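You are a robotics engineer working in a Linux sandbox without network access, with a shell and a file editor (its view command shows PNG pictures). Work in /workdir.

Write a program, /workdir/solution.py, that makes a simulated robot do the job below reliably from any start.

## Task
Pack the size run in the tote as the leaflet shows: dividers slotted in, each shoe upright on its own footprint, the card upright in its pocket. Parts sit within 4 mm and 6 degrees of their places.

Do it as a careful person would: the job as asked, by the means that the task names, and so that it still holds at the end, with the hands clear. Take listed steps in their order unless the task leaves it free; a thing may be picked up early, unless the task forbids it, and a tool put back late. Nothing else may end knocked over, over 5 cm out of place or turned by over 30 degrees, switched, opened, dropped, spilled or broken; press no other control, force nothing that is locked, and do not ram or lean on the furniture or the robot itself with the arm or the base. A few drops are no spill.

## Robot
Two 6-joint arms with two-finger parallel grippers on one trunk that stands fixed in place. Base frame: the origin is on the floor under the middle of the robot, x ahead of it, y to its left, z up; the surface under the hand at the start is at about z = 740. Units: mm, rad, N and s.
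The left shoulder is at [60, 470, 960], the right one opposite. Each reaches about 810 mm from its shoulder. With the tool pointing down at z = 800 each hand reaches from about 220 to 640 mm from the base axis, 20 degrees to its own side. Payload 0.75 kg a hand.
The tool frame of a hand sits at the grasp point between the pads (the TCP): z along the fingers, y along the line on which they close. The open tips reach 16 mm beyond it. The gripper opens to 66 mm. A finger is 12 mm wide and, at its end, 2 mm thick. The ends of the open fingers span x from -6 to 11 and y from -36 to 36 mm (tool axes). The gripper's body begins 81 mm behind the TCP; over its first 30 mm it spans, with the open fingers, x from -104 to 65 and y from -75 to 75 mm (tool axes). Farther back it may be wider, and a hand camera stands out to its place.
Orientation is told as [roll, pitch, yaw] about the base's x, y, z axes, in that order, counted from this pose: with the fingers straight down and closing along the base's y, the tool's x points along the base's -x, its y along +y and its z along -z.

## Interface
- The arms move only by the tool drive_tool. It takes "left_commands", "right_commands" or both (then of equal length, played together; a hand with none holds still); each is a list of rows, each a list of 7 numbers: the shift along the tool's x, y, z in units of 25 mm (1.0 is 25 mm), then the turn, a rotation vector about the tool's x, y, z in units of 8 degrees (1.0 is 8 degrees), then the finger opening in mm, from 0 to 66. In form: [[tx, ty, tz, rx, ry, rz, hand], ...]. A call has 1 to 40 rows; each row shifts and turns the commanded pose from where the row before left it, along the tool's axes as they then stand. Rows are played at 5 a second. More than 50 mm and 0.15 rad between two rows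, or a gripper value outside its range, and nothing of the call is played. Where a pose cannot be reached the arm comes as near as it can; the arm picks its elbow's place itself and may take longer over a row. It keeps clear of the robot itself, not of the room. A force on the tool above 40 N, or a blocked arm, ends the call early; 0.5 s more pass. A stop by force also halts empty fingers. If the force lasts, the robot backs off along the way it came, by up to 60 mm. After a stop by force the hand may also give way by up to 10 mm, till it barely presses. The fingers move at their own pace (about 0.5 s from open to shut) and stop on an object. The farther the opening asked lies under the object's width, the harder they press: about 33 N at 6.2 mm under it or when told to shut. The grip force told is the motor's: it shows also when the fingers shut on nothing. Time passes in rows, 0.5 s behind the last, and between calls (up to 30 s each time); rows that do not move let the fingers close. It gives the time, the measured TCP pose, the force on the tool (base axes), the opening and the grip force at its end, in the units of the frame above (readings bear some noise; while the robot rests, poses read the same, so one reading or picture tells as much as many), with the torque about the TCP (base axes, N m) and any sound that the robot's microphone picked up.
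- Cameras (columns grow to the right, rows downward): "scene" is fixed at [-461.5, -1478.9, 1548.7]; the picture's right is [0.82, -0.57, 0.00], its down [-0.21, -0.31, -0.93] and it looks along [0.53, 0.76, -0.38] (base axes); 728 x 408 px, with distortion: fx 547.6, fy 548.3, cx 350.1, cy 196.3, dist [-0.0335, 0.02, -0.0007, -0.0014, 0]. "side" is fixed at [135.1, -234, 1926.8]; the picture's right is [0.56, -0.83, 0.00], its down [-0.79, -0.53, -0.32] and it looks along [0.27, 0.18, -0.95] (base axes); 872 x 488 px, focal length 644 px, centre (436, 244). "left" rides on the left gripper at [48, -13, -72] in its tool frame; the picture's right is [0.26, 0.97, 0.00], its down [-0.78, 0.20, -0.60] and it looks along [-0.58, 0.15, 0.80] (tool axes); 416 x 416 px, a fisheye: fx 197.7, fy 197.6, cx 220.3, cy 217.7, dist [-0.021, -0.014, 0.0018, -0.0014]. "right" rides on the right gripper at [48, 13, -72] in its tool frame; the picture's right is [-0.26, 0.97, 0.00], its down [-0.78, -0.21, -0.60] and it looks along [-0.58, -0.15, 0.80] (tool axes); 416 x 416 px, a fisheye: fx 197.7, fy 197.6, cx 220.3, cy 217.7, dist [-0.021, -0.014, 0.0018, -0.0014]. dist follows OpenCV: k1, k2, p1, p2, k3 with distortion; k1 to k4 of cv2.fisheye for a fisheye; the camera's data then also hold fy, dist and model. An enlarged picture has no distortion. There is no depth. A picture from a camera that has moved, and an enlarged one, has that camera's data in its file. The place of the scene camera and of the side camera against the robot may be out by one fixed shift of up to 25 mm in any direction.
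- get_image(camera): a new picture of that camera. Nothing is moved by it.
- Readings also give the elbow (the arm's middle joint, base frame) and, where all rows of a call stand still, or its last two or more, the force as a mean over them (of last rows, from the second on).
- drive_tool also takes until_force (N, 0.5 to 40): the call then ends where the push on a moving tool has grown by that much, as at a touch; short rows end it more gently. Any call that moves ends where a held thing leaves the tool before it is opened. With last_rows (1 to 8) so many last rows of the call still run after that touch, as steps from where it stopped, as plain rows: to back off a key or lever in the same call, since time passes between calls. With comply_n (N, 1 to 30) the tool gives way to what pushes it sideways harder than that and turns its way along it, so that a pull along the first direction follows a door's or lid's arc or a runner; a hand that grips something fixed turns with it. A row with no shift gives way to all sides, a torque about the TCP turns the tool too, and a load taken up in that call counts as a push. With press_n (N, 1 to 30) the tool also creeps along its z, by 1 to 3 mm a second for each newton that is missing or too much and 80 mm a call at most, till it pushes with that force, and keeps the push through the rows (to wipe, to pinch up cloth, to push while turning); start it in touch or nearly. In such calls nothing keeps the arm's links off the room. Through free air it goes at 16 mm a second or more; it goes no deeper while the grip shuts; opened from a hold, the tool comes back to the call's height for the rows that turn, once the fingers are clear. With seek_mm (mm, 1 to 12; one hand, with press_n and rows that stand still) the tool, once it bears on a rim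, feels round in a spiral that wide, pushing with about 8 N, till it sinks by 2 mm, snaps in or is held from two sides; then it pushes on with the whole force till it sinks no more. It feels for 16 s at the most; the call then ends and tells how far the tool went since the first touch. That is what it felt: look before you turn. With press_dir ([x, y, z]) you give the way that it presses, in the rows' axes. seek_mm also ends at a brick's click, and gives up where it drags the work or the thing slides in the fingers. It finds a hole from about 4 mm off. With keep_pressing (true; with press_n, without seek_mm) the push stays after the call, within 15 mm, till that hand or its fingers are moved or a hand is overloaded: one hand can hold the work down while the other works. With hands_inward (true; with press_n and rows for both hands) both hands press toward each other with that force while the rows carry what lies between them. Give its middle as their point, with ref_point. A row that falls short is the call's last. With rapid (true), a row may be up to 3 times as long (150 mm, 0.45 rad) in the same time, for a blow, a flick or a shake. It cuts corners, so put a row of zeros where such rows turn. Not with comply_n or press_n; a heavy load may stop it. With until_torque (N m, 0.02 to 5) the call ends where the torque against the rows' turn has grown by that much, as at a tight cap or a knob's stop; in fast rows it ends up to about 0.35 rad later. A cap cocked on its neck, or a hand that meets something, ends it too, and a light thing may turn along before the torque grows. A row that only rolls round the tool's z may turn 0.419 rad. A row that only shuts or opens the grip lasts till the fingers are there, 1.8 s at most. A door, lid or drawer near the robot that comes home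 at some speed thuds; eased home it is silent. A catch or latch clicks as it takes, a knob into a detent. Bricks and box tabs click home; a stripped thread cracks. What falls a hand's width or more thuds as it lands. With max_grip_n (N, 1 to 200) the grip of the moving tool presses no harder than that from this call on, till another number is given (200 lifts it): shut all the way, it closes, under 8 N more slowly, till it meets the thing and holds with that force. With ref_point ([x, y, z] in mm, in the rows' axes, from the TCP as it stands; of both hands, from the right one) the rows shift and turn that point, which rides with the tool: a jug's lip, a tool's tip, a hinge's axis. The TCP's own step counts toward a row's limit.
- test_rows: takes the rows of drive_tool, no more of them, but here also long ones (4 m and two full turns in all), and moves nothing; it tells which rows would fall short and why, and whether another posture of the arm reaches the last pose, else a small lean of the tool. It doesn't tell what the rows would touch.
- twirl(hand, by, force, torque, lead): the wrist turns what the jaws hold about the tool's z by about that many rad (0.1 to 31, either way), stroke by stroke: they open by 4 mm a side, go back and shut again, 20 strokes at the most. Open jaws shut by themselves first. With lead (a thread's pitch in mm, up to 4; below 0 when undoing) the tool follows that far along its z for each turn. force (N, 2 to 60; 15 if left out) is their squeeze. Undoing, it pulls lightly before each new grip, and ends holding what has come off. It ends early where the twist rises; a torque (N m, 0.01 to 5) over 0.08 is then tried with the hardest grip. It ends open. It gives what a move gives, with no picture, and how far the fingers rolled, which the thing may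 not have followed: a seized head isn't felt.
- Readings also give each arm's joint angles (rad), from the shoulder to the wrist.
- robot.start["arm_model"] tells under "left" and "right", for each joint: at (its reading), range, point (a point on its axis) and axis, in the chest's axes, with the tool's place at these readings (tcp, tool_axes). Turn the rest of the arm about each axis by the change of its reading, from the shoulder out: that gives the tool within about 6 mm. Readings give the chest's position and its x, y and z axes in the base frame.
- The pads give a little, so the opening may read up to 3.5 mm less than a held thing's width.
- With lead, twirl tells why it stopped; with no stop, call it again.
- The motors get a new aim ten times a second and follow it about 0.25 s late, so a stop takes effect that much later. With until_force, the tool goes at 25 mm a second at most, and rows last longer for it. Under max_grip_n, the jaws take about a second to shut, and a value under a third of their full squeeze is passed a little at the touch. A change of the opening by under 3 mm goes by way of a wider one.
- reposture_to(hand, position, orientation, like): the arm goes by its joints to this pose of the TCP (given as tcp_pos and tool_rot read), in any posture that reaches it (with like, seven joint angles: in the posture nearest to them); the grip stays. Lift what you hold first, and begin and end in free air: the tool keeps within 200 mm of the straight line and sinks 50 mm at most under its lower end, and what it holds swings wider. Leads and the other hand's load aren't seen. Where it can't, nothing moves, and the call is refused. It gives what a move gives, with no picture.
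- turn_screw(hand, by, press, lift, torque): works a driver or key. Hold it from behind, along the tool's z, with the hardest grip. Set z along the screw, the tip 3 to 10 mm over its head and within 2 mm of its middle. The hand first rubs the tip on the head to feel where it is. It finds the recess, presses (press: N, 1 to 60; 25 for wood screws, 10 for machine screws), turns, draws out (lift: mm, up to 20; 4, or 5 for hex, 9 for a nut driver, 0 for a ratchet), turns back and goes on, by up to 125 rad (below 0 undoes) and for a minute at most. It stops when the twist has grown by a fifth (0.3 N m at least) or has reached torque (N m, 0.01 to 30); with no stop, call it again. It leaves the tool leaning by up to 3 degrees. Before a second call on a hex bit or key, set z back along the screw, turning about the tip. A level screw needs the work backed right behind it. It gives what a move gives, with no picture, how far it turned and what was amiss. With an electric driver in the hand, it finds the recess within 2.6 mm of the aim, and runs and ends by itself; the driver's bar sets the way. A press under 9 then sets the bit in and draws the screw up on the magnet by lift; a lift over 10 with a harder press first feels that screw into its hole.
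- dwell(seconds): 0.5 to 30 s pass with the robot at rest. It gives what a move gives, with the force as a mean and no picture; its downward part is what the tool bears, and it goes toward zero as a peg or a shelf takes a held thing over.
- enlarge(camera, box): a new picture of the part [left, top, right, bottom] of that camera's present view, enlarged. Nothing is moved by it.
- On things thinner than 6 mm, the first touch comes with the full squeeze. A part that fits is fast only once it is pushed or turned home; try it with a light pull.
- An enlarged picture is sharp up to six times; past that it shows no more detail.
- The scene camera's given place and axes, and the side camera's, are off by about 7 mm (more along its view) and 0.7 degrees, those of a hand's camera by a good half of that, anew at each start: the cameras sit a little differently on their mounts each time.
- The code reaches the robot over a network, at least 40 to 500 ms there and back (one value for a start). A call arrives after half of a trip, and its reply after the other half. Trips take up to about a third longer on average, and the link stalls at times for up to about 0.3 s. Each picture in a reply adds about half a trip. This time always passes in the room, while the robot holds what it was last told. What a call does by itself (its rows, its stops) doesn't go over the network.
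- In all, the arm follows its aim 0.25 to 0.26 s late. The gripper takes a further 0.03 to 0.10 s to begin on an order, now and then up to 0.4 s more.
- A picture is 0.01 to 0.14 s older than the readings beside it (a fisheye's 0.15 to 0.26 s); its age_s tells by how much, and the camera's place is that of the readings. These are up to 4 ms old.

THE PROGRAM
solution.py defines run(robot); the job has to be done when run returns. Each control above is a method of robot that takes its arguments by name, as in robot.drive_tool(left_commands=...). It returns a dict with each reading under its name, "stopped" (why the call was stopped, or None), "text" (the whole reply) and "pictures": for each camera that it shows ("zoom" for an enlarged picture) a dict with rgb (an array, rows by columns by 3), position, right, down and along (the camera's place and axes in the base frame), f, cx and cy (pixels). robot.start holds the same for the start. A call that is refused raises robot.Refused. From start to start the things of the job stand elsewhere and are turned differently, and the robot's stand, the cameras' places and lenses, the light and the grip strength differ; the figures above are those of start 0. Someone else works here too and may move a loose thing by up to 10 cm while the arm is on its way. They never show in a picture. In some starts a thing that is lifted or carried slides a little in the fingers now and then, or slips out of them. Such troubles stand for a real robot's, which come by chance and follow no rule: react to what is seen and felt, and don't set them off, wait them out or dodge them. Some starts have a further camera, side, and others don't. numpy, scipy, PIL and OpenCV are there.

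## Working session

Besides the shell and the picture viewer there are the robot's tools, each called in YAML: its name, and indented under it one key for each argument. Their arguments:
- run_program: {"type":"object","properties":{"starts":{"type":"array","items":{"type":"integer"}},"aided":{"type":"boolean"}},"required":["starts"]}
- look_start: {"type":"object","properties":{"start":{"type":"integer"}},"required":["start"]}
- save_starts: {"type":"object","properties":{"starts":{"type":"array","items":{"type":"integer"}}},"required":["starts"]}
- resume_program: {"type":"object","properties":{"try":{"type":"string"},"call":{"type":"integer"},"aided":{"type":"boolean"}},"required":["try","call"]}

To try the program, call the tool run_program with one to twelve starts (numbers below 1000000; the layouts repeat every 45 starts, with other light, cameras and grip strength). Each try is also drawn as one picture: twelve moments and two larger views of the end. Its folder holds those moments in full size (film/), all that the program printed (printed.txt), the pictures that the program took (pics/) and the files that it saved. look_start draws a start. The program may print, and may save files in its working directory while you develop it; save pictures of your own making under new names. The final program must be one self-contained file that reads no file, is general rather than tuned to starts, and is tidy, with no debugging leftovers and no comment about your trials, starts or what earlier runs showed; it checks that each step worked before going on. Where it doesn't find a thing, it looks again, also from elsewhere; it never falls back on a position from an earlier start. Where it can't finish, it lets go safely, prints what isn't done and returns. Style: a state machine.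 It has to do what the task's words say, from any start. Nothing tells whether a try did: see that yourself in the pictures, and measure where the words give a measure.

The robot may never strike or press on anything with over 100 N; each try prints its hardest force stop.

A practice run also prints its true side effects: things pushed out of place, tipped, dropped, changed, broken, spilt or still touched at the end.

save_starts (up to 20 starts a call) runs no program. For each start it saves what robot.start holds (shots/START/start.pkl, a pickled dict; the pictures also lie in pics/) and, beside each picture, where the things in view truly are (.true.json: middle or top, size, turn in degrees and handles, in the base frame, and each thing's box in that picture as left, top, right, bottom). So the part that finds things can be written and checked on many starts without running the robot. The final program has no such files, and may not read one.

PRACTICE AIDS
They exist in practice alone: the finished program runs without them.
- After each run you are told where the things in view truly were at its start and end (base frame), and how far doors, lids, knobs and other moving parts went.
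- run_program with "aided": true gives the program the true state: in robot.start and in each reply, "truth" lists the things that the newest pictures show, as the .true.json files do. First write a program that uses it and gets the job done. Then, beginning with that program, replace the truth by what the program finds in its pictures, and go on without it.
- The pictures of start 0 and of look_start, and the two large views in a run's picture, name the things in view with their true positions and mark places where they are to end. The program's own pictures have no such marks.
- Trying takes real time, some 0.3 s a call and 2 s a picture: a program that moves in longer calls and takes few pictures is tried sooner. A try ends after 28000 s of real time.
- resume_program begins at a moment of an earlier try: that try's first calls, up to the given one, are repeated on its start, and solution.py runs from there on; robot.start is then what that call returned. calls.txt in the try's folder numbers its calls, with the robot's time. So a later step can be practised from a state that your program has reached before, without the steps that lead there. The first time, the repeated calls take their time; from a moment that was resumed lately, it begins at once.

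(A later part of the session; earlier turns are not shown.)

run_program:
  starts: [41,131,130,132,124,128,127,112,100,115]
  aided: true

```text
start 41: the program ran to its end; ended at 1990 s after 1045 calls; force stops 0; side effects: none; picture: runs/039_start41/film.png
truly, at the start (base frame, mm): brown divider middle [442.0, 265.0, 776.0], turned -2.0 degrees; brown divider middle [443.0, 301.0, 776.0], turned -2.0 degrees; brown divider middle [445.0, 337.0, 776.0], turned -2.0 degrees; white divider middle [446.0, 373.0, 776.0], turned -2.0 degrees; pink shoe middle [299.0, -281.0, 771.0], turned -93.0 degrees; pink shoe middle [506.0, -159.0, 771.0], turned -91.0 degrees; yellow shoe middle [342.0, 491.0, 773.0], turned -172.0 degrees; yellow shoe middle [512.0, -399.0, 773.0], turned -102.0 degrees; green shoe middle [309.0, -161.0, 775.0], turned -90.0 degrees; green shoe middle [483.0, -270.0, 775.0], turned 88.0 degrees; red shoe middle [324.0, -431.0, 778.0], turned -60.0 degrees; red shoe middle [490.0, 562.0, 777.0], turned -52.0 degrees; size run card middle [231.0, 335.0, 776.0], turned -103.0 degrees; grooved tote middle [391.0, 50.0, 776.0], turned -90.0 degrees; shoe strap middle [343.0, 483.0, 790.0], turned to -0.0 degrees (shut 0.0, open 110.0); shoe strap middle [317.0, -161.0, 793.0], turned to -0.0 degrees (shut 0.0, open 110.0)
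truly, at the end (base frame, mm): brown divider middle [396.0, -30.0, 774.0], turned 0.0 degrees; brown divider middle [395.0, 52.0, 774.0], turned 0.0 degrees; brown divider middle [395.0, 133.0, 774.0], turned 0.0 degrees; white divider middle [395.0, 51.0, 774.0], turned -90.0 degrees; pink shoe middle [307.0, 172.0, 775.0], turned -90.0 degrees; pink shoe middle [308.0, 92.0, 775.0], turned -90.0 degrees; yellow shoe middle [309.0, 10.0, 777.0], turned -90.0 degrees; yellow shoe middle [308.0, -71.0, 777.0], turned -89.0 degrees; green shoe middle [480.0, 172.0, 779.0], turned -90.0 degrees; green shoe middle [482.0, 92.0, 779.0], turned -90.0 degrees; red shoe middle [482.0, 10.0, 781.0], turned -90.0 degrees; red shoe middle [481.0, -70.0, 781.0], turned -90.0 degrees; size run card middle [219.0, 49.0, 800.0], turned 90.0 degrees; divider stand middle [444.0, 320.0, 752.0], turned -93.0 degrees; card stand middle [231.0, 335.0, 751.0], turned -102.0 degrees; shoe strap middle [314.0, 172.0, 790.0], turned to -0.0 degrees (shut 0.0, open 110.0)
truly, parts that move: shoe strap turns from 0 (shut) to 110 (open) degrees: -0 at the start, -0 to -0 on the way, -0 at the end; shoe strap turns from 0 (shut) to 110 (open) degrees: -0 at the start, -0 to -0 on the way, -0 at the end; shoe strap turns from 0 (shut) to 110 (open) degrees: -0 at the start, -0 to -0 on the way, -0 at the end; shoe strap turns from 0 (shut) to 110 (open) degrees: -0 at the start, -0 to -0 on the way, -0 at the end; shoe strap turns from 0 (shut) to 110 (open) degrees: -0 at the start, -0 to -0 on the way, -0 at the end; shoe strap turns from 0 (shut) to 110 (open) degrees: -0 at the start, -0 to -0 on the way, -0 at the end; shoe strap turns from 0 (shut) to 110 (open) degrees: -0 at the start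, -0 to -0 on the way, -0 at the end; shoe strap turns from 0 (shut) to 110 (open) degrees: -0 at the start, -0 to -0 on the way, -0 at the end
The tote is packed.

start 131: the program ran to its end; ended at 1338 s after 891 calls; force stops 0; side effects: none; picture: runs/039_start131/film.png
truly, at the start (base frame, mm): brown divider middle [442.0, 265.0, 776.0], turned -2.0 degrees; brown divider middle [443.0, 301.0, 776.0], turned -2.0 degrees; brown divider middle [445.0, 337.0, 776.0], turned -2.0 degrees; white divider middle [446.0, 373.0, 776.0], turned -2.0 degrees; pink shoe middle [299.0, -281.0, 771.0], turned -93.0 degrees; pink shoe middle [506.0, -159.0, 771.0], turned -91.0 degrees; yellow shoe middle [342.0, 491.0, 773.0], turned -172.0 degrees; yellow shoe middle [512.0, -399.0, 773.0], turned -102.0 degrees; green shoe middle [309.0, -161.0, 775.0], turned -90.0 degrees; green shoe middle [483.0, -270.0, 775.0], turned 88.0 degrees; red shoe middle [324.0, -431.0, 778.0], turned -60.0 degrees; red shoe middle [490.0, 562.0, 777.0], turned -52.0 degrees; size run card middle [231.0, 335.0, 776.0], turned -103.0 degrees; shoe strap middle [331.0, -426.0, 796.0], turned to -0.0 degrees (shut 0.0, open 110.0); shoe strap middle [519.0, -401.0, 790.0], turned to -0.0 degrees (shut 0.0, open 110.0); shoe strap middle [343.0, 483.0, 790.0], turned to -0.0 degrees (shut 0.0, open 110.0)
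truly, at the end (base frame, mm): brown divider middle [394.0, -29.0, 774.0], turned 0.0 degrees; brown divider middle [394.0, 52.0, 774.0], turned 0.0 degrees; brown divider middle [395.0, 133.0, 774.0], turned 0.0 degrees; white divider middle [394.0, 52.0, 774.0], turned -90.0 degrees; pink shoe middle [308.0, 174.0, 775.0], turned -90.0 degrees; pink shoe middle [308.0, 92.0, 775.0], turned -90.0 degrees; yellow shoe middle [307.0, 11.0, 777.0], turned -90.0 degrees; yellow shoe middle [307.0, -69.0, 777.0], turned -90.0 degrees; green shoe middle [480.0, 174.0, 779.0], turned -90.0 degrees; green shoe middle [462.0, 11.0, 806.0], turned -91.0 degrees; red shoe middle [324.0, -431.0, 778.0], turned -60.0 degrees; red shoe middle [490.0, 562.0, 777.0], turned -52.0 degrees; size run card middle [231.0, 335.0, 776.0], turned -103.0 degrees; shoe strap middle [331.0, -426.0, 796.0], turned to -0.0 degrees (shut 0.0, open 110.0); shoe strap middle [497.0, 567.0, 796.0], turned to -0.0 degrees (shut 0.0, open 110.0); divider stand middle [444.0, 319.0, 752.0], turned -92.0 degrees
truly, parts that move: shoe strap turns from 0 (shut) to 110 (open) degrees: -0 at the start, -0 to -0 on the way, -0 at the end; shoe strap turns from 0 (shut) to 110 (open) degrees: -0 at the start, -0 to -0 on the way, -0 at the end; shoe strap turns from 0 (shut) to 110 (open) degrees: -0 at the start, -0 to -0 on the way, -0 at the end; shoe strap turns from 0 (shut) to 110 (open) degrees: -0 at the start, -0 to -0 on the way, -0 at the end; shoe strap turns from 0 (shut) to 110 (open) degrees: -0 at the start, -0 to -0 on the way, -0 at the end; shoe strap turns from 0 (shut) to 110 (open) degrees: -0 at the start, -0 to -0 on the way, -0 at the end; shoe strap turns from 0 (shut) to 110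 (open) degrees: -0 at the start, -0 to -0 on the way, -0 at the end; shoe strap turns from 0 (shut) to 110 (open) degrees: -0 at the start, -0 to -0 on the way, -0 at the end
Not packed: right green shoe, left red shoe, right red shoe, card

start 130: the program ran to its end; ended at 2218 s after 1195 calls; force stops 0; side effects: none; picture: runs/039_start130/film.png
truly, at the start (base frame, mm): brown divider middle [640.0, 269.0, 776.0], turned 2.0 degrees; brown divider middle [639.0, 305.0, 776.0], turned 2.0 degrees; brown divider middle [638.0, 341.0, 776.0], turned 2.0 degrees; white divider middle [636.0, 377.0, 776.0], turned 2.0 degrees; pink shoe middle [411.0, -271.0, 771.0], turned -90.0 degrees; pink shoe middle [648.0, -178.0, 771.0], turned 98.0 degrees; yellow shoe middle [431.0, 473.0, 773.0], turned -103.0 degrees; yellow shoe middle [602.0, -383.0, 773.0], turned -102.0 degrees; green shoe middle [451.0, -189.0, 775.0], turned -96.0 degrees; green shoe middle [633.0, -276.0, 775.0], turned 84.0 degrees; red shoe middle [449.0, -420.0, 778.0], turned 172.0 degrees; red shoe middle [638.0, 530.0, 777.0], turned 178.0 degrees; size run card middle [388.0, 271.0, 776.0], turned -69.0 degrees; shoe strap middle [449.0, -428.0, 796.0], turned to -0.0 degrees (shut 0.0, open 110.0); card stand middle [387.0, 270.0, 751.0], turned -69.0 degrees; shoe strap middle [439.0, 472.0, 790.0], turned to -0.0 degrees (shut 0.0, open 110.0)
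truly, at the end (base frame, mm): brown divider middle [545.0, -31.0, 774.0], turned 0.0 degrees; brown divider middle [545.0, 49.0, 774.0], turned 0.0 degrees; brown divider middle [545.0, 132.0, 774.0], turned 0.0 degrees; white divider middle [545.0, 50.0, 774.0], turned -90.0 degrees; pink shoe middle [459.0, 172.0, 775.0], turned -90.0 degrees; pink shoe middle [460.0, 89.0, 775.0], turned -90.0 degrees; yellow shoe middle [460.0, 10.0, 777.0], turned -91.0 degrees; yellow shoe middle [460.0, -70.0, 777.0], turned -89.0 degrees; green shoe middle [631.0, 171.0, 779.0], turned -90.0 degrees; green shoe middle [631.0, 90.0, 779.0], turned -90.0 degrees; red shoe middle [631.0, 12.0, 781.0], turned -90.0 degrees; red shoe middle [631.0, -72.0, 781.0], turned -90.0 degrees; size run card middle [368.0, 51.0, 800.0], turned 90.0 degrees; card stand middle [386.0, 271.0, 751.0], turned -68.0 degrees; shoe strap middle [466.0, 172.0, 790.0], turned to -0.0 degrees (shut 0.0, open 110.0); divider stand middle [638.0, 323.0, 752.0], turned -88.0 degrees
truly, parts that move: shoe strap turns from 0 (shut) to 110 (open) degrees: -0 at the start, -0 to -0 on the way, -0 at the end; shoe strap turns from 0 (shut) to 110 (open) degrees: -0 at the start, -0 to -0 on the way, -0 at the end; shoe strap turns from 0 (shut) to 110 (open) degrees: -0 at the start, -0 to -0 on the way, -0 at the end; shoe strap turns from 0 (shut) to 110 (open) degrees: -0 at the start, -0 to -0 on the way, -0 at the end; shoe strap turns from 0 (shut) to 110 (open) degrees: -0 at the start, -0 to -0 on the way, -0 at the end; shoe strap turns from 0 (shut) to 110 (open) degrees: -0 at the start, -0 to -0 on the way, -0 at the end; shoe strap turns from 0 (shut) to 110 (open) degrees: -0 at the start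, -0 to -0 on the way, -0 at the end; shoe strap turns from 0 (shut) to 110 (open) degrees: -0 at the start, -0 to -0 on the way, -0 at the end
The tote is packed.

start 132: the program ran to its end; ended at 1800 s after 1081 calls; force stops 0; side effects: none; picture: runs/039_start132/film.png
truly, at the start (base frame, mm): brown divider middle [580.0, 217.0, 776.0], turned -1.0 degrees; brown divider middle [580.0, 253.0, 776.0], turned -1.0 degrees; brown divider middle [581.0, 289.0, 776.0], turned -1.0 degrees; white divider middle [581.0, 325.0, 776.0], turned -1.0 degrees; pink shoe middle [407.0, -340.0, 771.0], turned -108.0 degrees; pink shoe middle [569.0, -236.0, 771.0], turned -99.0 degrees; yellow shoe middle [408.0, 430.0, 773.0], turned 160.0 degrees; yellow shoe middle [556.0, -495.0, 773.0], turned 38.0 degrees; green shoe middle [364.0, -228.0, 775.0], turned -82.0 degrees; green shoe middle [585.0, -343.0, 775.0], turned 92.0 degrees; red shoe middle [411.0, -505.0, 778.0], turned -160.0 degrees; red shoe middle [671.0, 490.0, 777.0], turned -25.0 degrees; size run card middle [353.0, 242.0, 776.0], turned -108.0 degrees; shoe strap middle [414.0, -513.0, 796.0], turned to -0.0 degrees (shut 0.0, open 110.0); shoe strap middle [551.0, -489.0, 790.0], turned to -0.0 degrees (shut 0.0, open 110.0); shoe strap middle [405.0, 423.0, 790.0], turned to -0.0 degrees (shut 0.0, open 110.0)
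truly, at the end (base frame, mm): brown divider middle [494.0, -82.0, 774.0], turned 0.0 degrees; brown divider middle [494.0, -2.0, 774.0], turned 0.0 degrees; brown divider middle [495.0, 79.0, 774.0], turned 0.0 degrees; white divider middle [494.0, -2.0, 774.0], turned -90.0 degrees; pink shoe middle [407.0, 121.0, 775.0], turned -91.0 degrees; pink shoe middle [408.0, 40.0, 775.0], turned -89.0 degrees; yellow shoe middle [407.0, -41.0, 777.0], turned -91.0 degrees; yellow shoe middle [407.0, -124.0, 777.0], turned -89.0 degrees; green shoe middle [580.0, 120.0, 779.0], turned -91.0 degrees; green shoe middle [581.0, 39.0, 779.0], turned -90.0 degrees; red shoe middle [579.0, -43.0, 781.0], turned -91.0 degrees; red shoe middle [580.0, -124.0, 781.0], turned -89.0 degrees; size run card middle [318.0, -2.0, 800.0], turned 90.0 degrees; card stand middle [352.0, 243.0, 751.0], turned -109.0 degrees; shoe strap middle [415.0, -124.0, 794.0], turned to -0.0 degrees (shut 0.0, open 110.0); divider stand middle [581.0, 271.0, 752.0], turned -91.0 degrees
truly, parts that move: shoe strap turns from 0 (shut) to 110 (open) degrees: -0 at the start, -0 to -0 on the way, -0 at the end; shoe strap turns from 0 (shut) to 110 (open) degrees: -0 at the start, -0 to -0 on the way, -0 at the end; shoe strap turns from 0 (shut) to 110 (open) degrees: -0 at the start, -0 to -0 on the way, -0 at the end; shoe strap turns from 0 (shut) to 110 (open) degrees: -0 at the start, -0 to -0 on the way, -0 at the end; shoe strap turns from 0 (shut) to 110 (open) degrees: -0 at the start, -0 to -0 on the way, -0 at the end; shoe strap turns from 0 (shut) to 110 (open) degrees: -0 at the start, -0 to -0 on the way, -0 at the end; shoe strap turns from 0 (shut) to 110 (open) degrees: -0 at the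 start, -0 to -0 on the way, -0 at the end; shoe strap turns from 0 (shut) to 110 (open) degrees: -0 at the start, -0 to -0 on the way, -0 at the end
The tote is packed.

start 124: the program ran to its end; ended at 1634 s after 1010 calls; force stops 0; side effects: none; picture: runs/039_start124/film.png
truly, at the start (base frame, mm): brown divider middle [462.0, 264.0, 776.0], turned -3.0 degrees; brown divider middle [465.0, 300.0, 776.0], turned -3.0 degrees; brown divider middle [467.0, 336.0, 776.0], turned -3.0 degrees; white divider middle [469.0, 372.0, 776.0], turned -3.0 degrees; pink shoe middle [286.0, -274.0, 771.0], turned -85.0 degrees; pink shoe middle [457.0, -188.0, 771.0], turned -78.0 degrees; yellow shoe middle [285.0, 483.0, 773.0], turned -57.0 degrees; yellow shoe middle [468.0, -470.0, 773.0], turned 17.0 degrees; green shoe middle [273.0, -191.0, 775.0], turned -88.0 degrees; green shoe middle [506.0, -295.0, 775.0], turned 82.0 degrees; red shoe middle [292.0, -378.0, 778.0], turned 78.0 degrees; red shoe middle [446.0, 515.0, 777.0], turned -167.0 degrees; size run card middle [223.0, 302.0, 776.0], turned -106.0 degrees; grooved tote middle [392.0, 50.0, 776.0], turned -90.0 degrees; shoe strap middle [281.0, -191.0, 793.0], turned to -0.0 degrees (shut 0.0, open 110.0); shoe strap middle [464.0, -187.0, 786.0], turned to -0.0 degrees (shut 0.0, open 110.0)
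truly, at the end (base frame, mm): brown divider middle [395.0, -33.0, 774.0], turned 0.0 degrees; brown divider middle [394.0, 47.0, 774.0], turned 0.0 degrees; brown divider middle [394.0, 128.0, 774.0], turned 0.0 degrees; white divider middle [395.0, 47.0, 774.0], turned 90.0 degrees; pink shoe middle [308.0, 169.0, 775.0], turned -90.0 degrees; pink shoe middle [307.0, 87.0, 775.0], turned -90.0 degrees; yellow shoe middle [309.0, 8.0, 777.0], turned -90.0 degrees; yellow shoe middle [309.0, -73.0, 777.0], turned -90.0 degrees; green shoe middle [480.0, 170.0, 779.0], turned -90.0 degrees; green shoe middle [480.0, 87.0, 779.0], turned -91.0 degrees; red shoe middle [482.0, 9.0, 781.0], turned -89.0 degrees; red shoe middle [482.0, -74.0, 781.0], turned -89.0 degrees; size run card middle [218.0, 47.0, 800.0], turned -90.0 degrees; divider stand middle [466.0, 318.0, 752.0], turned -93.0 degrees; card stand middle [222.0, 302.0, 751.0], turned -106.0 degrees; shoe strap middle [315.0, 169.0, 790.0], turned to -0.0 degrees (shut 0.0, open 110.0)
truly, parts that move: shoe strap turns from 0 (shut) to 110 (open) degrees: -0 at the start, -0 to -0 on the way, -0 at the end; shoe strap turns from 0 (shut) to 110 (open) degrees: -0 at the start, -0 to -0 on the way, -0 at the end; shoe strap turns from 0 (shut) to 110 (open) degrees: -0 at the start, -0 to -0 on the way, -0 at the end; shoe strap turns from 0 (shut) to 110 (open) degrees: -0 at the start, -0 to -0 on the way, -0 at the end; shoe strap turns from 0 (shut) to 110 (open) degrees: -0 at the start, -0 to -0 on the way, -0 at the end; shoe strap turns from 0 (shut) to 110 (open) degrees: -0 at the start, -0 to -0 on the way, -0 at the end; shoe strap turns from 0 (shut) to 110 (open) degrees: -0 at the start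, -0 to -0 on the way, -0 at the end; shoe strap turns from 0 (shut) to 110 (open) degrees: -0 at the start, -0 to -0 on the way, -0 at the end
The tote is packed.

start 128: the program ran to its end; ended at 1649 s after 1120 calls; force stops 0; side effects: none; picture: runs/039_start128/film.png
truly, at the start (base frame, mm): brown divider middle [612.0, 153.0, 776.0], turned -1.0 degrees; brown divider middle [613.0, 189.0, 776.0], turned -1.0 degrees; brown divider middle [613.0, 225.0, 776.0], turned -1.0 degrees; white divider middle [614.0, 261.0, 776.0], turned -1.0 degrees; pink shoe middle [446.0, -403.0, 771.0], turned -105.0 degrees; pink shoe middle [595.0, -289.0, 771.0], turned -88.0 degrees; yellow shoe middle [415.0, 360.0, 773.0], turned 178.0 degrees; yellow shoe middle [626.0, -551.0, 773.0], turned -92.0 degrees; green shoe middle [409.0, -291.0, 775.0], turned -90.0 degrees; green shoe middle [630.0, -381.0, 775.0], turned -82.0 degrees; red shoe middle [421.0, -571.0, 778.0], turned 111.0 degrees; red shoe middle [690.0, 415.0, 777.0], turned 37.0 degrees; size run card middle [367.0, 204.0, 776.0], turned -99.0 degrees; shoe strap middle [415.0, 353.0, 790.0], turned to -0.0 degrees (shut 0.0, open 110.0); card stand middle [366.0, 204.0, 751.0], turned -99.0 degrees; shoe strap middle [416.0, -291.0, 793.0], turned to -0.0 degrees (shut 0.0, open 110.0)
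truly, at the end (base frame, mm): brown divider middle [546.0, -132.0, 774.0], turned -180.0 degrees; brown divider middle [546.0, -53.0, 774.0], turned 0.0 degrees; brown divider middle [545.0, 29.0, 774.0], turned 0.0 degrees; white divider middle [546.0, -52.0, 774.0], turned -90.0 degrees; pink shoe middle [457.0, 69.0, 775.0], turned -90.0 degrees; pink shoe middle [459.0, -12.0, 775.0], turned -89.0 degrees; yellow shoe middle [459.0, -93.0, 777.0], turned -90.0 degrees; yellow shoe middle [459.0, -174.0, 777.0], turned -90.0 degrees; green shoe middle [631.0, 68.0, 779.0], turned -90.0 degrees; green shoe middle [631.0, -10.0, 779.0], turned -90.0 degrees; red shoe middle [632.0, -94.0, 781.0], turned -90.0 degrees; red shoe middle [631.0, -173.0, 781.0], turned -89.0 degrees; size run card middle [369.0, -52.0, 800.0], turned 90.0 degrees; card stand middle [366.0, 204.0, 751.0], turned -98.0 degrees; shoe strap middle [467.0, -174.0, 794.0], turned to -0.0 degrees (shut 0.0, open 110.0); divider stand middle [613.0, 208.0, 752.0], turned -91.0 degrees
truly, parts that move: shoe strap turns from 0 (shut) to 110 (open) degrees: -0 at the start, -0 to -0 on the way, -0 at the end; shoe strap turns from 0 (shut) to 110 (open) degrees: -0 at the start, -0 to -0 on the way, -0 at the end; shoe strap turns from 0 (shut) to 110 (open) degrees: -0 at the start, -0 to -0 on the way, -0 at the end; shoe strap turns from 0 (shut) to 110 (open) degrees: -0 at the start, -0 to -0 on the way, -0 at the end; shoe strap turns from 0 (shut) to 110 (open) degrees: -0 at the start, -0 to -0 on the way, -0 at the end; shoe strap turns from 0 (shut) to 110 (open) degrees: -0 at the start, -0 to -0 on the way, -0 at the end; shoe strap turns from 0 (shut) to 110 (open) degrees: -0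 at the start, -0 to -0 on the way, -0 at the end; shoe strap turns from 0 (shut) to 110 (open) degrees: -0 at the start, -0 to -0 on the way, -0 at the end
The tote is packed.

start 127: the program ran to its end; ended at 1969 s after 1233 calls; force stops 0; side effects: none; picture: runs/039_start127/film.png
truly, at the start (base frame, mm): brown divider middle [612.0, 268.0, 776.0], turned -1.0 degrees; brown divider middle [612.0, 304.0, 776.0], turned -1.0 degrees; brown divider middle [613.0, 340.0, 776.0], turned -1.0 degrees; white divider middle [613.0, 376.0, 776.0], turned -1.0 degrees; pink shoe middle [421.0, -285.0, 771.0], turned -70.0 degrees; pink shoe middle [576.0, -212.0, 771.0], turned 169.0 degrees; yellow shoe middle [405.0, 484.0, 773.0], turned -8.0 degrees; yellow shoe middle [550.0, -413.0, 773.0], turned 1.0 degrees; green shoe middle [420.0, -179.0, 775.0], turned -90.0 degrees; green shoe middle [680.0, -308.0, 775.0], turned -16.0 degrees; red shoe middle [417.0, -401.0, 778.0], turned 86.0 degrees; red shoe middle [579.0, 513.0, 777.0], turned -83.0 degrees; size run card middle [393.0, 331.0, 776.0], turned -105.0 degrees; shoe strap middle [428.0, -179.0, 793.0], turned to -0.0 degrees (shut 0.0, open 110.0); grooved tote middle [542.0, 50.0, 776.0], turned -90.0 degrees; shoe strap middle [406.0, 492.0, 790.0], turned to -0.0 degrees (shut 0.0, open 110.0)
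truly, at the end (base frame, mm): brown divider middle [542.0, -31.0, 774.0], turned -1.0 degrees; brown divider middle [545.0, 51.0, 774.0], turned -1.0 degrees; brown divider middle [545.0, 131.0, 774.0], turned -1.0 degrees; white divider middle [544.0, 50.0, 774.0], turned -91.0 degrees; pink shoe middle [460.0, 173.0, 775.0], turned -91.0 degrees; pink shoe middle [458.0, 93.0, 775.0], turned -91.0 degrees; yellow shoe middle [457.0, 11.0, 777.0], turned -91.0 degrees; yellow shoe middle [455.0, -70.0, 777.0], turned -91.0 degrees; green shoe middle [633.0, 170.0, 779.0], turned -92.0 degrees; green shoe middle [633.0, 90.0, 779.0], turned -91.0 degrees; red shoe middle [629.0, 7.0, 781.0], turned -91.0 degrees; red shoe middle [629.0, -73.0, 781.0], turned -91.0 degrees; size run card middle [368.0, 52.0, 800.0], turned -91.0 degrees; card stand middle [391.0, 332.0, 751.0], turned -105.0 degrees; shoe strap middle [467.0, 173.0, 790.0], turned to -0.0 degrees (shut 0.0, open 110.0); divider stand middle [612.0, 323.0, 752.0], turned -91.0 degrees
truly, parts that move: shoe strap turns from 0 (shut) to 110 (open) degrees: -0 at the start, -0 to -0 on the way, -0 at the end; shoe strap turns from 0 (shut) to 110 (open) degrees: -0 at the start, -0 to -0 on the way, -0 at the end; shoe strap turns from 0 (shut) to 110 (open) degrees: -0 at the start, -0 to -0 on the way, -0 at the end; shoe strap turns from 0 (shut) to 110 (open) degrees: -0 at the start, -0 to -0 on the way, -0 at the end; shoe strap turns from 0 (shut) to 110 (open) degrees: -0 at the start, -0 to -0 on the way, -0 at the end; shoe strap turns from 0 (shut) to 110 (open) degrees: -0 at the start, -0 to -0 on the way, -0 at the end; shoe strap turns from 0 (shut) to 110 (open) degrees: -0 at the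 start, -0 to -0 on the way, -0 at the end; shoe strap turns from 0 (shut) to 110 (open) degrees: -0 at the start, -0 to -0 on the way, -0 at the end
The tote is packed.

start 112: the program ran to its end; ended at 1885 s after 1360 calls; force stops 0; side effects: none; picture: runs/039_start112/film.png
truly, at the start (base frame, mm): brown divider middle [596.0, 160.0, 776.0], turned -3.0 degrees; brown divider middle [598.0, 196.0, 776.0], turned -3.0 degrees; brown divider middle [599.0, 232.0, 776.0], turned -3.0 degrees; white divider middle [601.0, 268.0, 776.0], turned -3.0 degrees; pink shoe middle [439.0, -418.0, 771.0], turned -85.0 degrees; pink shoe middle [620.0, -283.0, 771.0], turned -99.0 degrees; yellow shoe middle [399.0, 411.0, 773.0], turned 177.0 degrees; yellow shoe middle [654.0, -490.0, 773.0], turned -73.0 degrees; green shoe middle [419.0, -286.0, 775.0], turned -86.0 degrees; green shoe middle [644.0, -374.0, 775.0], turned 93.0 degrees; red shoe middle [455.0, -552.0, 778.0], turned -56.0 degrees; red shoe middle [594.0, 391.0, 777.0], turned 113.0 degrees; size run card middle [367.0, 196.0, 776.0], turned -92.0 degrees; shoe strap middle [399.0, 404.0, 790.0], turned to -0.0 degrees (shut 0.0, open 110.0); card stand middle [366.0, 196.0, 751.0], turned -92.0 degrees; shoe strap middle [587.0, 388.0, 796.0], turned to -0.0 degrees (shut 0.0, open 110.0)
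truly, at the end (base frame, mm): brown divider middle [543.0, -133.0, 774.0], turned 180.0 degrees; brown divider middle [543.0, -51.0, 774.0], turned 0.0 degrees; brown divider middle [544.0, 30.0, 774.0], turned 0.0 degrees; white divider middle [543.0, -51.0, 774.0], turned -90.0 degrees; pink shoe middle [457.0, 71.0, 775.0], turned -91.0 degrees; pink shoe middle [457.0, -10.0, 775.0], turned -90.0 degrees; yellow shoe middle [457.0, -90.0, 777.0], turned -90.0 degrees; yellow shoe middle [455.0, -173.0, 777.0], turned -90.0 degrees; green shoe middle [630.0, 70.0, 779.0], turned -90.0 degrees; green shoe middle [630.0, -11.0, 779.0], turned -90.0 degrees; red shoe middle [629.0, -94.0, 781.0], turned -91.0 degrees; red shoe middle [629.0, -173.0, 781.0], turned -90.0 degrees; size run card middle [367.0, -50.0, 800.0], turned 90.0 degrees; shoe strap middle [463.0, -173.0, 794.0], turned to -0.0 degrees (shut 0.0, open 110.0); card stand middle [368.0, 196.0, 751.0], turned -92.0 degrees; shoe strap middle [464.0, -90.0, 794.0], turned to -0.0 degrees (shut 0.0, open 110.0)
truly, parts that move: shoe strap turns from 0 (shut) to 110 (open) degrees: -0 at the start, -0 to -0 on the way, -0 at the end; shoe strap turns from 0 (shut) to 110 (open) degrees: -0 at the start, -0 to -0 on the way, -0 at the end; shoe strap turns from 0 (shut) to 110 (open) degrees: -0 at the start, -0 to -0 on the way, -0 at the end; shoe strap turns from 0 (shut) to 110 (open) degrees: -0 at the start, -0 to -0 on the way, -0 at the end; shoe strap turns from 0 (shut) to 110 (open) degrees: -0 at the start, -0 to -0 on the way, -0 at the end; shoe strap turns from 0 (shut) to 110 (open) degrees: -0 at the start, -0 to -0 on the way, -0 at the end; shoe strap turns from 0 (shut) to 110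 (open) degrees: -0 at the start, -0 to -0 on the way, -0 at the end; shoe strap turns from 0 (shut) to 110 (open) degrees: -0 at the start, -0 to -0 on the way, -0 at the end
The tote is packed.

start 100: the program ran to its end; ended at 1726 s after 1028 calls; force stops 0; side effects: none; picture: runs/039_start100/film.png
truly, at the start (base frame, mm): brown divider middle [493.0, 73.0, 776.0], turned -1.0 degrees; brown divider middle [494.0, 109.0, 776.0], turned -1.0 degrees; brown divider middle [494.0, 145.0, 776.0], turned -1.0 degrees; white divider middle [494.0, 181.0, 776.0], turned -1.0 degrees; pink shoe middle [352.0, -494.0, 771.0], turned -104.0 degrees; pink shoe middle [530.0, -392.0, 771.0], turned 85.0 degrees; yellow shoe middle [367.0, 364.0, 773.0], turned 129.0 degrees; yellow shoe middle [535.0, -639.0, 773.0], turned -163.0 degrees; green shoe middle [325.0, -369.0, 775.0], turned -93.0 degrees; green shoe middle [522.0, -483.0, 775.0], turned 83.0 degrees; red shoe middle [385.0, -641.0, 778.0], turned -148.0 degrees; red shoe middle [554.0, 306.0, 777.0], turned 129.0 degrees; size run card middle [265.0, 77.0, 776.0], turned -108.0 degrees; grooved tote middle [441.0, -150.0, 776.0], turned -90.0 degrees; card stand middle [264.0, 77.0, 751.0], turned -108.0 degrees; shoe strap middle [333.0, -369.0, 793.0], turned to -0.0 degrees (shut 0.0, open 110.0)
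truly, at the end (base frame, mm): brown divider middle [445.0, -232.0, 774.0], turned 0.0 degrees; brown divider middle [445.0, -151.0, 774.0], turned -180.0 degrees; brown divider middle [444.0, -69.0, 774.0], turned 0.0 degrees; white divider middle [444.0, -151.0, 774.0], turned -90.0 degrees; pink shoe middle [358.0, -29.0, 775.0], turned -90.0 degrees; pink shoe middle [359.0, -110.0, 775.0], turned -90.0 degrees; yellow shoe middle [357.0, -192.0, 777.0], turned -90.0 degrees; yellow shoe middle [358.0, -271.0, 777.0], turned -89.0 degrees; green shoe middle [530.0, -30.0, 779.0], turned -90.0 degrees; green shoe middle [531.0, -110.0, 779.0], turned -90.0 degrees; red shoe middle [530.0, -191.0, 781.0], turned -90.0 degrees; red shoe middle [531.0, -272.0, 781.0], turned -90.0 degrees; size run card middle [268.0, -151.0, 800.0], turned 90.0 degrees; shoe strap middle [366.0, -272.0, 794.0], turned to -0.0 degrees (shut 0.0, open 110.0); shoe strap middle [540.0, -272.0, 800.0], turned to -0.0 degrees (shut 0.0, open 110.0); shoe strap middle [364.0, -192.0, 794.0], turned to -0.0 degrees (shut 0.0, open 110.0)
truly, parts that move: shoe strap turns from 0 (shut) to 110 (open) degrees: -0 at the start, -0 to -0 on the way, -0 at the end; shoe strap turns from 0 (shut) to 110 (open) degrees: -0 at the start, -0 to -0 on the way, -0 at the end; shoe strap turns from 0 (shut) to 110 (open) degrees: -0 at the start, -0 to -0 on the way, -0 at the end; shoe strap turns from 0 (shut) to 110 (open) degrees: -0 at the start, -0 to -0 on the way, -0 at the end; shoe strap turns from 0 (shut) to 110 (open) degrees: -0 at the start, -0 to -0 on the way, -0 at the end; shoe strap turns from 0 (shut) to 110 (open) degrees: -0 at the start, -0 to -0 on the way, -0 at the end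; shoe strap turns from 0 (shut) to 110 (open) degrees: -0 at the start, -0 to -0 on the way, -0 at the end; shoe strap turns from 0 (shut) to 110 (open) degrees: -0 at the start, -0 to -0 on the way, -0 at the end
The tote is packed.

start 115: the program ran to its end; ended at 1694 s after 1120 calls; force stops 0; side effects: none; picture: runs/039_start115/film.png
truly, at the start (base frame, mm): brown divider middle [550.0, 171.0, 776.0], turned 0.0 degrees; brown divider middle [550.0, 207.0, 776.0], turned 0.0 degrees; brown divider middle [550.0, 243.0, 776.0], turned 0.0 degrees; white divider middle [550.0, 279.0, 776.0], turned 0.0 degrees; pink shoe middle [372.0, -351.0, 771.0], turned -93.0 degrees; pink shoe middle [616.0, -280.0, 771.0], turned -78.0 degrees; yellow shoe middle [374.0, 419.0, 773.0], turned 173.0 degrees; yellow shoe middle [603.0, -529.0, 773.0], turned -129.0 degrees; green shoe middle [406.0, -272.0, 775.0], turned -91.0 degrees; green shoe middle [567.0, -389.0, 775.0], turned 90.0 degrees; red shoe middle [427.0, -522.0, 778.0], turned 169.0 degrees; red shoe middle [587.0, 447.0, 777.0], turned 32.0 degrees; size run card middle [324.0, 221.0, 776.0], turned -99.0 degrees; shoe strap middle [373.0, 411.0, 790.0], turned to -0.0 degrees (shut 0.0, open 110.0); grooved tote middle [491.0, -50.0, 776.0], turned -90.0 degrees; card stand middle [323.0, 221.0, 751.0], turned -99.0 degrees
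truly, at the end (base frame, mm): brown divider middle [493.0, -129.0, 774.0], turned 180.0 degrees; brown divider middle [493.0, -49.0, 774.0], turned 0.0 degrees; brown divider middle [495.0, 32.0, 774.0], turned 0.0 degrees; white divider middle [494.0, -48.0, 774.0], turned -90.0 degrees; pink shoe middle [406.0, 73.0, 775.0], turned -90.0 degrees; pink shoe middle [407.0, -7.0, 775.0], turned -90.0 degrees; yellow shoe middle [407.0, -89.0, 777.0], turned -90.0 degrees; yellow shoe middle [406.0, -170.0, 777.0], turned -90.0 degrees; green shoe middle [581.0, 73.0, 779.0], turned -90.0 degrees; green shoe middle [581.0, -7.0, 779.0], turned -90.0 degrees; red shoe middle [580.0, -88.0, 781.0], turned -90.0 degrees; red shoe middle [579.0, -169.0, 781.0], turned -90.0 degrees; size run card middle [317.0, -48.0, 800.0], turned 91.0 degrees; shoe strap middle [414.0, -170.0, 794.0], turned to -0.0 degrees (shut 0.0, open 110.0); card stand middle [323.0, 221.0, 751.0], turned -99.0 degrees; divider stand middle [550.0, 226.0, 752.0], turned -91.0 degrees
truly, parts that move: shoe strap turns from 0 (shut) to 110 (open) degrees: -0 at the start, -0 to -0 on the way, -0 at the end; shoe strap turns from 0 (shut) to 110 (open) degrees: -0 at the start, -0 to -0 on the way, -0 at the end; shoe strap turns from 0 (shut) to 110 (open) degrees: -0 at the start, -0 to -0 on the way, -0 at the end; shoe strap turns from 0 (shut) to 110 (open) degrees: -0 at the start, -0 to -0 on the way, -0 at the end; shoe strap turns from 0 (shut) to 110 (open) degrees: -0 at the start, -0 to -0 on the way, -0 at the end; shoe strap turns from 0 (shut) to 110 (open) degrees: -0 at the start, -0 to -0 on the way, -0 at the end; shoe strap turns from 0 (shut) to 110 (open) degrees: -0 at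 the start, -0 to -0 on the way, -0 at the end; shoe strap turns from 0 (shut) to 110 (open) degrees: -0 at the start, -0 to -0 on the way, -0 at the end
The tote is packed.
```

```bash
cd /workdir; for d in runs/039_*; do echo $d; grep -h "TROUBLE\|   !" $d/log.txt | cut -c1-170; done; awk '/TROUBLE/{f=1} f' runs/039_start131/log.txt | cut -c1-250 | tail -70
```

```text
runs/039_start100
517 842s TROUBLE the left yellow shoe is not where it was  
649 1074s TROUBLE the right arm finds no free way  
655 1082s TROUBLE the right arm finds no free way  
661 1095s TROUBLE the right arm finds no free way  
667 1108s TROUBLE the right arm finds no free way  
673 1121s TROUBLE the right arm finds no free way  
813 1362s    ! stopped in row 9 (right hand): the held thing left the tool; the commanded pose is now the measured one 
813 1362s    ! other [array([1.89, 0.16])] 
813 1362s TROUBLE the right arm was stopped: stopped in row 9 (right hand): the held thing left the tool; the commanded pose is now the measured one  
runs/039_start112
991 1400s TROUBLE the right green shoe is not where it was  
1115 1557s    ! behind [23.46  2.26] 
1116 1558s    ! behind [24.57  2.13] 
1117 1559s    ! behind [26.07  2.38] 
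1118 1560s    ! behind [27.    2.42] 
1119 1560s    ! behind [29.81  2.71] 
1120 1562s TROUBLE the right hand meets something on its way down  
1156 1601s    ! behind [22.97  2.76] 
1157 1602s    ! behind [24.85  2.82] 
1158 1603s    ! behind [23.82  2.89] 
1159 1604s    ! behind [24.14  2.47] 
runs/039_start115
6 7s TROUBLE OpenCV(4.12.0) /io/opencv/modules/imgproc/src/imgwarp.cpp:1703: error: (-215:Assertion failed) !_map1.empty() in function 'remap'
399 582s    ! stopped in row 9 (right hand): the held thing left the tool; the commanded pose is now the measured one 
399 582s    ! other [array([3.12, 0.22])] 
399 582s TROUBLE the right arm was stopped: stopped in row 9 (right hand): the held thing left the tool; the commanded pose is now the measured one  
723 1086s    ! stopped in row 9 (right hand): the held thing left the tool; the commanded pose is now the measured one 
723 1086s    ! other [array([7.57, 0.45])] 
723 1086s TROUBLE the right arm was stopped: stopped in row 9 (right hand): the held thing left the tool; the commanded pose is now the measured one  
724 1087s    ! behind [23.72  2.7 ] 
runs/039_start124
501 795s TROUBLE the left arm finds no free way  
507 802s TROUBLE the left arm finds no free way  
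513 818s TROUBLE the left arm finds no free way  
runs/039_start127
runs/039_start128
1069 1554s    ! behind [22.45  1.84] 
1070 1555s    ! behind [23.83  2.27] 
1071 1556s    ! behind [24.22  2.28] 
1072 1557s    ! behind [23.41  2.26] 
1073 1558s    ! behind [23.15  2.16] 
1074 1559s    ! behind [24.11  2.3 ] 
1080 1569s    ! behind [25.04  2.69] 
1081 1570s    ! behind [24.59  2.8 ] 
runs/039_start130
runs/039_start131
799 1174s    ! stopped in row 9 (left hand): the held thing left the tool; the commanded pose is now the measured one 
799 1174s    ! other [array([3.28, 0.27])] 
799 1174s TROUBLE the left arm was stopped: stopped in row 9 (left hand): the held thing left the tool; the commanded pose is now the measured one  
800 1175s    ! behind [30.24  3.08] 
823 1213s    ! stopped in row 9 (left hand): the held thing left the tool; the commanded pose is now the measured one 
823 1213s    ! other [array([3.43, 0.26])] 
823 1213s TROUBLE the left arm was stopped: stopped in row 9 (left hand): the held thing left the tool; the commanded pose is now the measured one  
824 1214s    ! behind [29.6   3.03] 
859 1306s TROUBLE the left arm finds no free way  
859 1306s TROUBLE the left arm finds no free way  
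859 1306s TROUBLE the left arm finds no free way  
859 1306s TROUBLE the left arm finds no free way  
859 1306s TROUBLE the left arm finds no free way  
859 1306s TROUBLE the left arm finds no free way  
859 1306s TROUBLE the left arm finds no free way  
859 1306s TROUBLE the left arm finds no free way  
859 1306s TROUBLE the left arm finds no free way  
859 1306s TROUBLE the left arm finds no free way  
859 1306s TROUBLE the left arm finds no free way  
859 1306s TROUBLE the left arm finds no free way  
859 1306s TROUBLE the left arm finds no free way  
859 1306s TROUBLE the left arm finds no free way  
859 1306s TROUBLE the left arm finds no free way  
859 1306s TROUBLE the left arm finds no free way  
859 1306s TROUBLE the left arm finds no free way  
859 1306s TROUBLE the left arm finds no free way  
runs/039_start132
362 578s TROUBLE the left green shoe is not where it was  
runs/039_start41
774 1445s TROUBLE the right arm finds no free way  
780 1454s TROUBLE the right arm finds no free way  
786 1469s TROUBLE the right arm finds no free way  
792 1486s TROUBLE the right arm finds no free way  
953 1800s TROUBLE the left arm finds no free way  
959 1808s TROUBLE the left arm finds no free way  
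965 1818s TROUBLE the left arm finds no free way  
859 1306s == recover right green shoe 
859 1306s == carry right green shoe 
859 1306s TROUBLE the left arm finds no free way  
859 1306s == recover right green shoe 
859 1306s == carry right green shoe 
859 1306s TROUBLE the left arm finds no free way  
859 1306s == recover right green shoe 
859 1306s == carry right green shoe 
859 1306s TROUBLE the left arm finds no free way  
859 1306s == recover right green shoe 
859 1306s == carry right green shoe 
859 1306s TROUBLE the left arm finds no free way  
859 1306s == recover right green shoe 
859 1306s == carry right green shoe 
859 1306s TROUBLE the left arm finds no free way  
859 1306s == recover right green shoe 
859 1306s == carry right green shoe 
859 1306s TROUBLE the left arm finds no free way  
859 1306s == recover right green shoe 
859 1306s == carry right green shoe 
859 1306s TROUBLE the left arm finds no free way  
859 1306s == recover right green shoe 
859 1306s == carry right green shoe 
859 1306s TROUBLE the left arm finds no free way  
859 1306s == recover right green shoe 
859 1306s == carry right green shoe 
859 1306s TROUBLE the left arm finds no free way  
859 1306s == recover right green shoe 
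859 1306s == carry right green shoe 
859 1306s TROUBLE the left arm finds no free way  
859 1306s == recover right green shoe 
859 1306s == carry right green shoe 
859 1306s TROUBLE the left arm finds no free way  
859 1306s == recover right green shoe 
859 1306s == carry right green shoe 
859 1306s TROUBLE the left arm finds no free way  
859 1306s == recover right green shoe 
859 1306s == carry right green shoe 
859 1306s TROUBLE the left arm finds no free way  
859 1306s == recover right green shoe 
859 1306s == carry right green shoe 
859 1306s TROUBLE the left arm finds no free way  
859 1306s == recover right green shoe 
859 1306s == carry right green shoe 
859 1306s TROUBLE the left arm finds no free way  
859 1306s == finish right green shoe 
860 1307s     lower 87 stray 1.3 lag -2.8 [  9.  -15.1   0.6] 45.7 
861 1308s     lower 76 stray 0.4 lag 3.3 [  8.1 -12.3  -1.3] 45.7 
862 1308s     lower 72 stray 1.8 lag -3.7 [-1.9  3.8  0.1] 45.7 
863 1310s     lower 60 stray 1.1 lag -1.5 [ 0.9 -1.5  2.3] 45.7 
864 1310s     lower 51 stray 1.3 lag -1.0 [ 0.6 -1.5  2.7] 45.7 
865 1311s     lower 43 stray 0.7 lag -0.3 [-2.9  3.8  1.4] 45.7 
866 1312s     lower 36 stray 0.9 lag 0.4 [ 0.8 -1.5  1.9] 45.7 
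867 1313s     lower 29 stray 1.4 lag 0.7 [ 0.8 -1.7  2.1] 45.7 
868 1314s     lower 22 stray 0.7 lag 0.7 [ 0.5 -1.4  1.8] 45.7 
869 1315s     lower 15 stray 0.9 lag 0.1 [ 0.3 -1.5  1.9] 45.7 
870 1316s     lower 8 stray 1.7 lag -1.9 [-2.7  4.9  0.8] 45.7 
871 1317s     lower 0 stray 1.0 lag 2.9 [ 2.4 -3.7  8. ] 45.7 
872 1318s     lower 0 stray 2.0 lag 3.1 [-2.9  1.4  6.4] 45.7 
873 1318s     lower 0 stray 2.0 lag 3.1 [-4.7  7.6  6.3] 45.7 
874 1319s     lower 0 stray 2.4 lag 3.4 [-5.   7.5  7.7] 45.7 
875 1320s     lower 0 stray 2.3 lag 3.4 [ 1.7 -3.3 10.7] 45.7 
877 1322s     lower 0 stray 1.4 lag 3.5 [ 2.7 -4.3 12.9] 45.7 
879 1324s     settle 2.3 7.2 [ 0.7 -1.4 -3.7] 
880 1325s     settle 1.1 5.0 [-0.6  1.   2. ] 
881 1326s     settle 2.2 6.5 [-5.8  8.   4.2] 
882 1327s     settle 1.3 5.7 [ 0.1 -0.2  3.9] 
883 1328s     settle 0.9 4.8 [-4.8  7.1  3.8] 
884 1328s     lower 0 stray 1.9 lag 4.4 [-3.6  3.3  7.7] 44.9 
891 1338s END real 1859 sim 1140 cpu 307 
```

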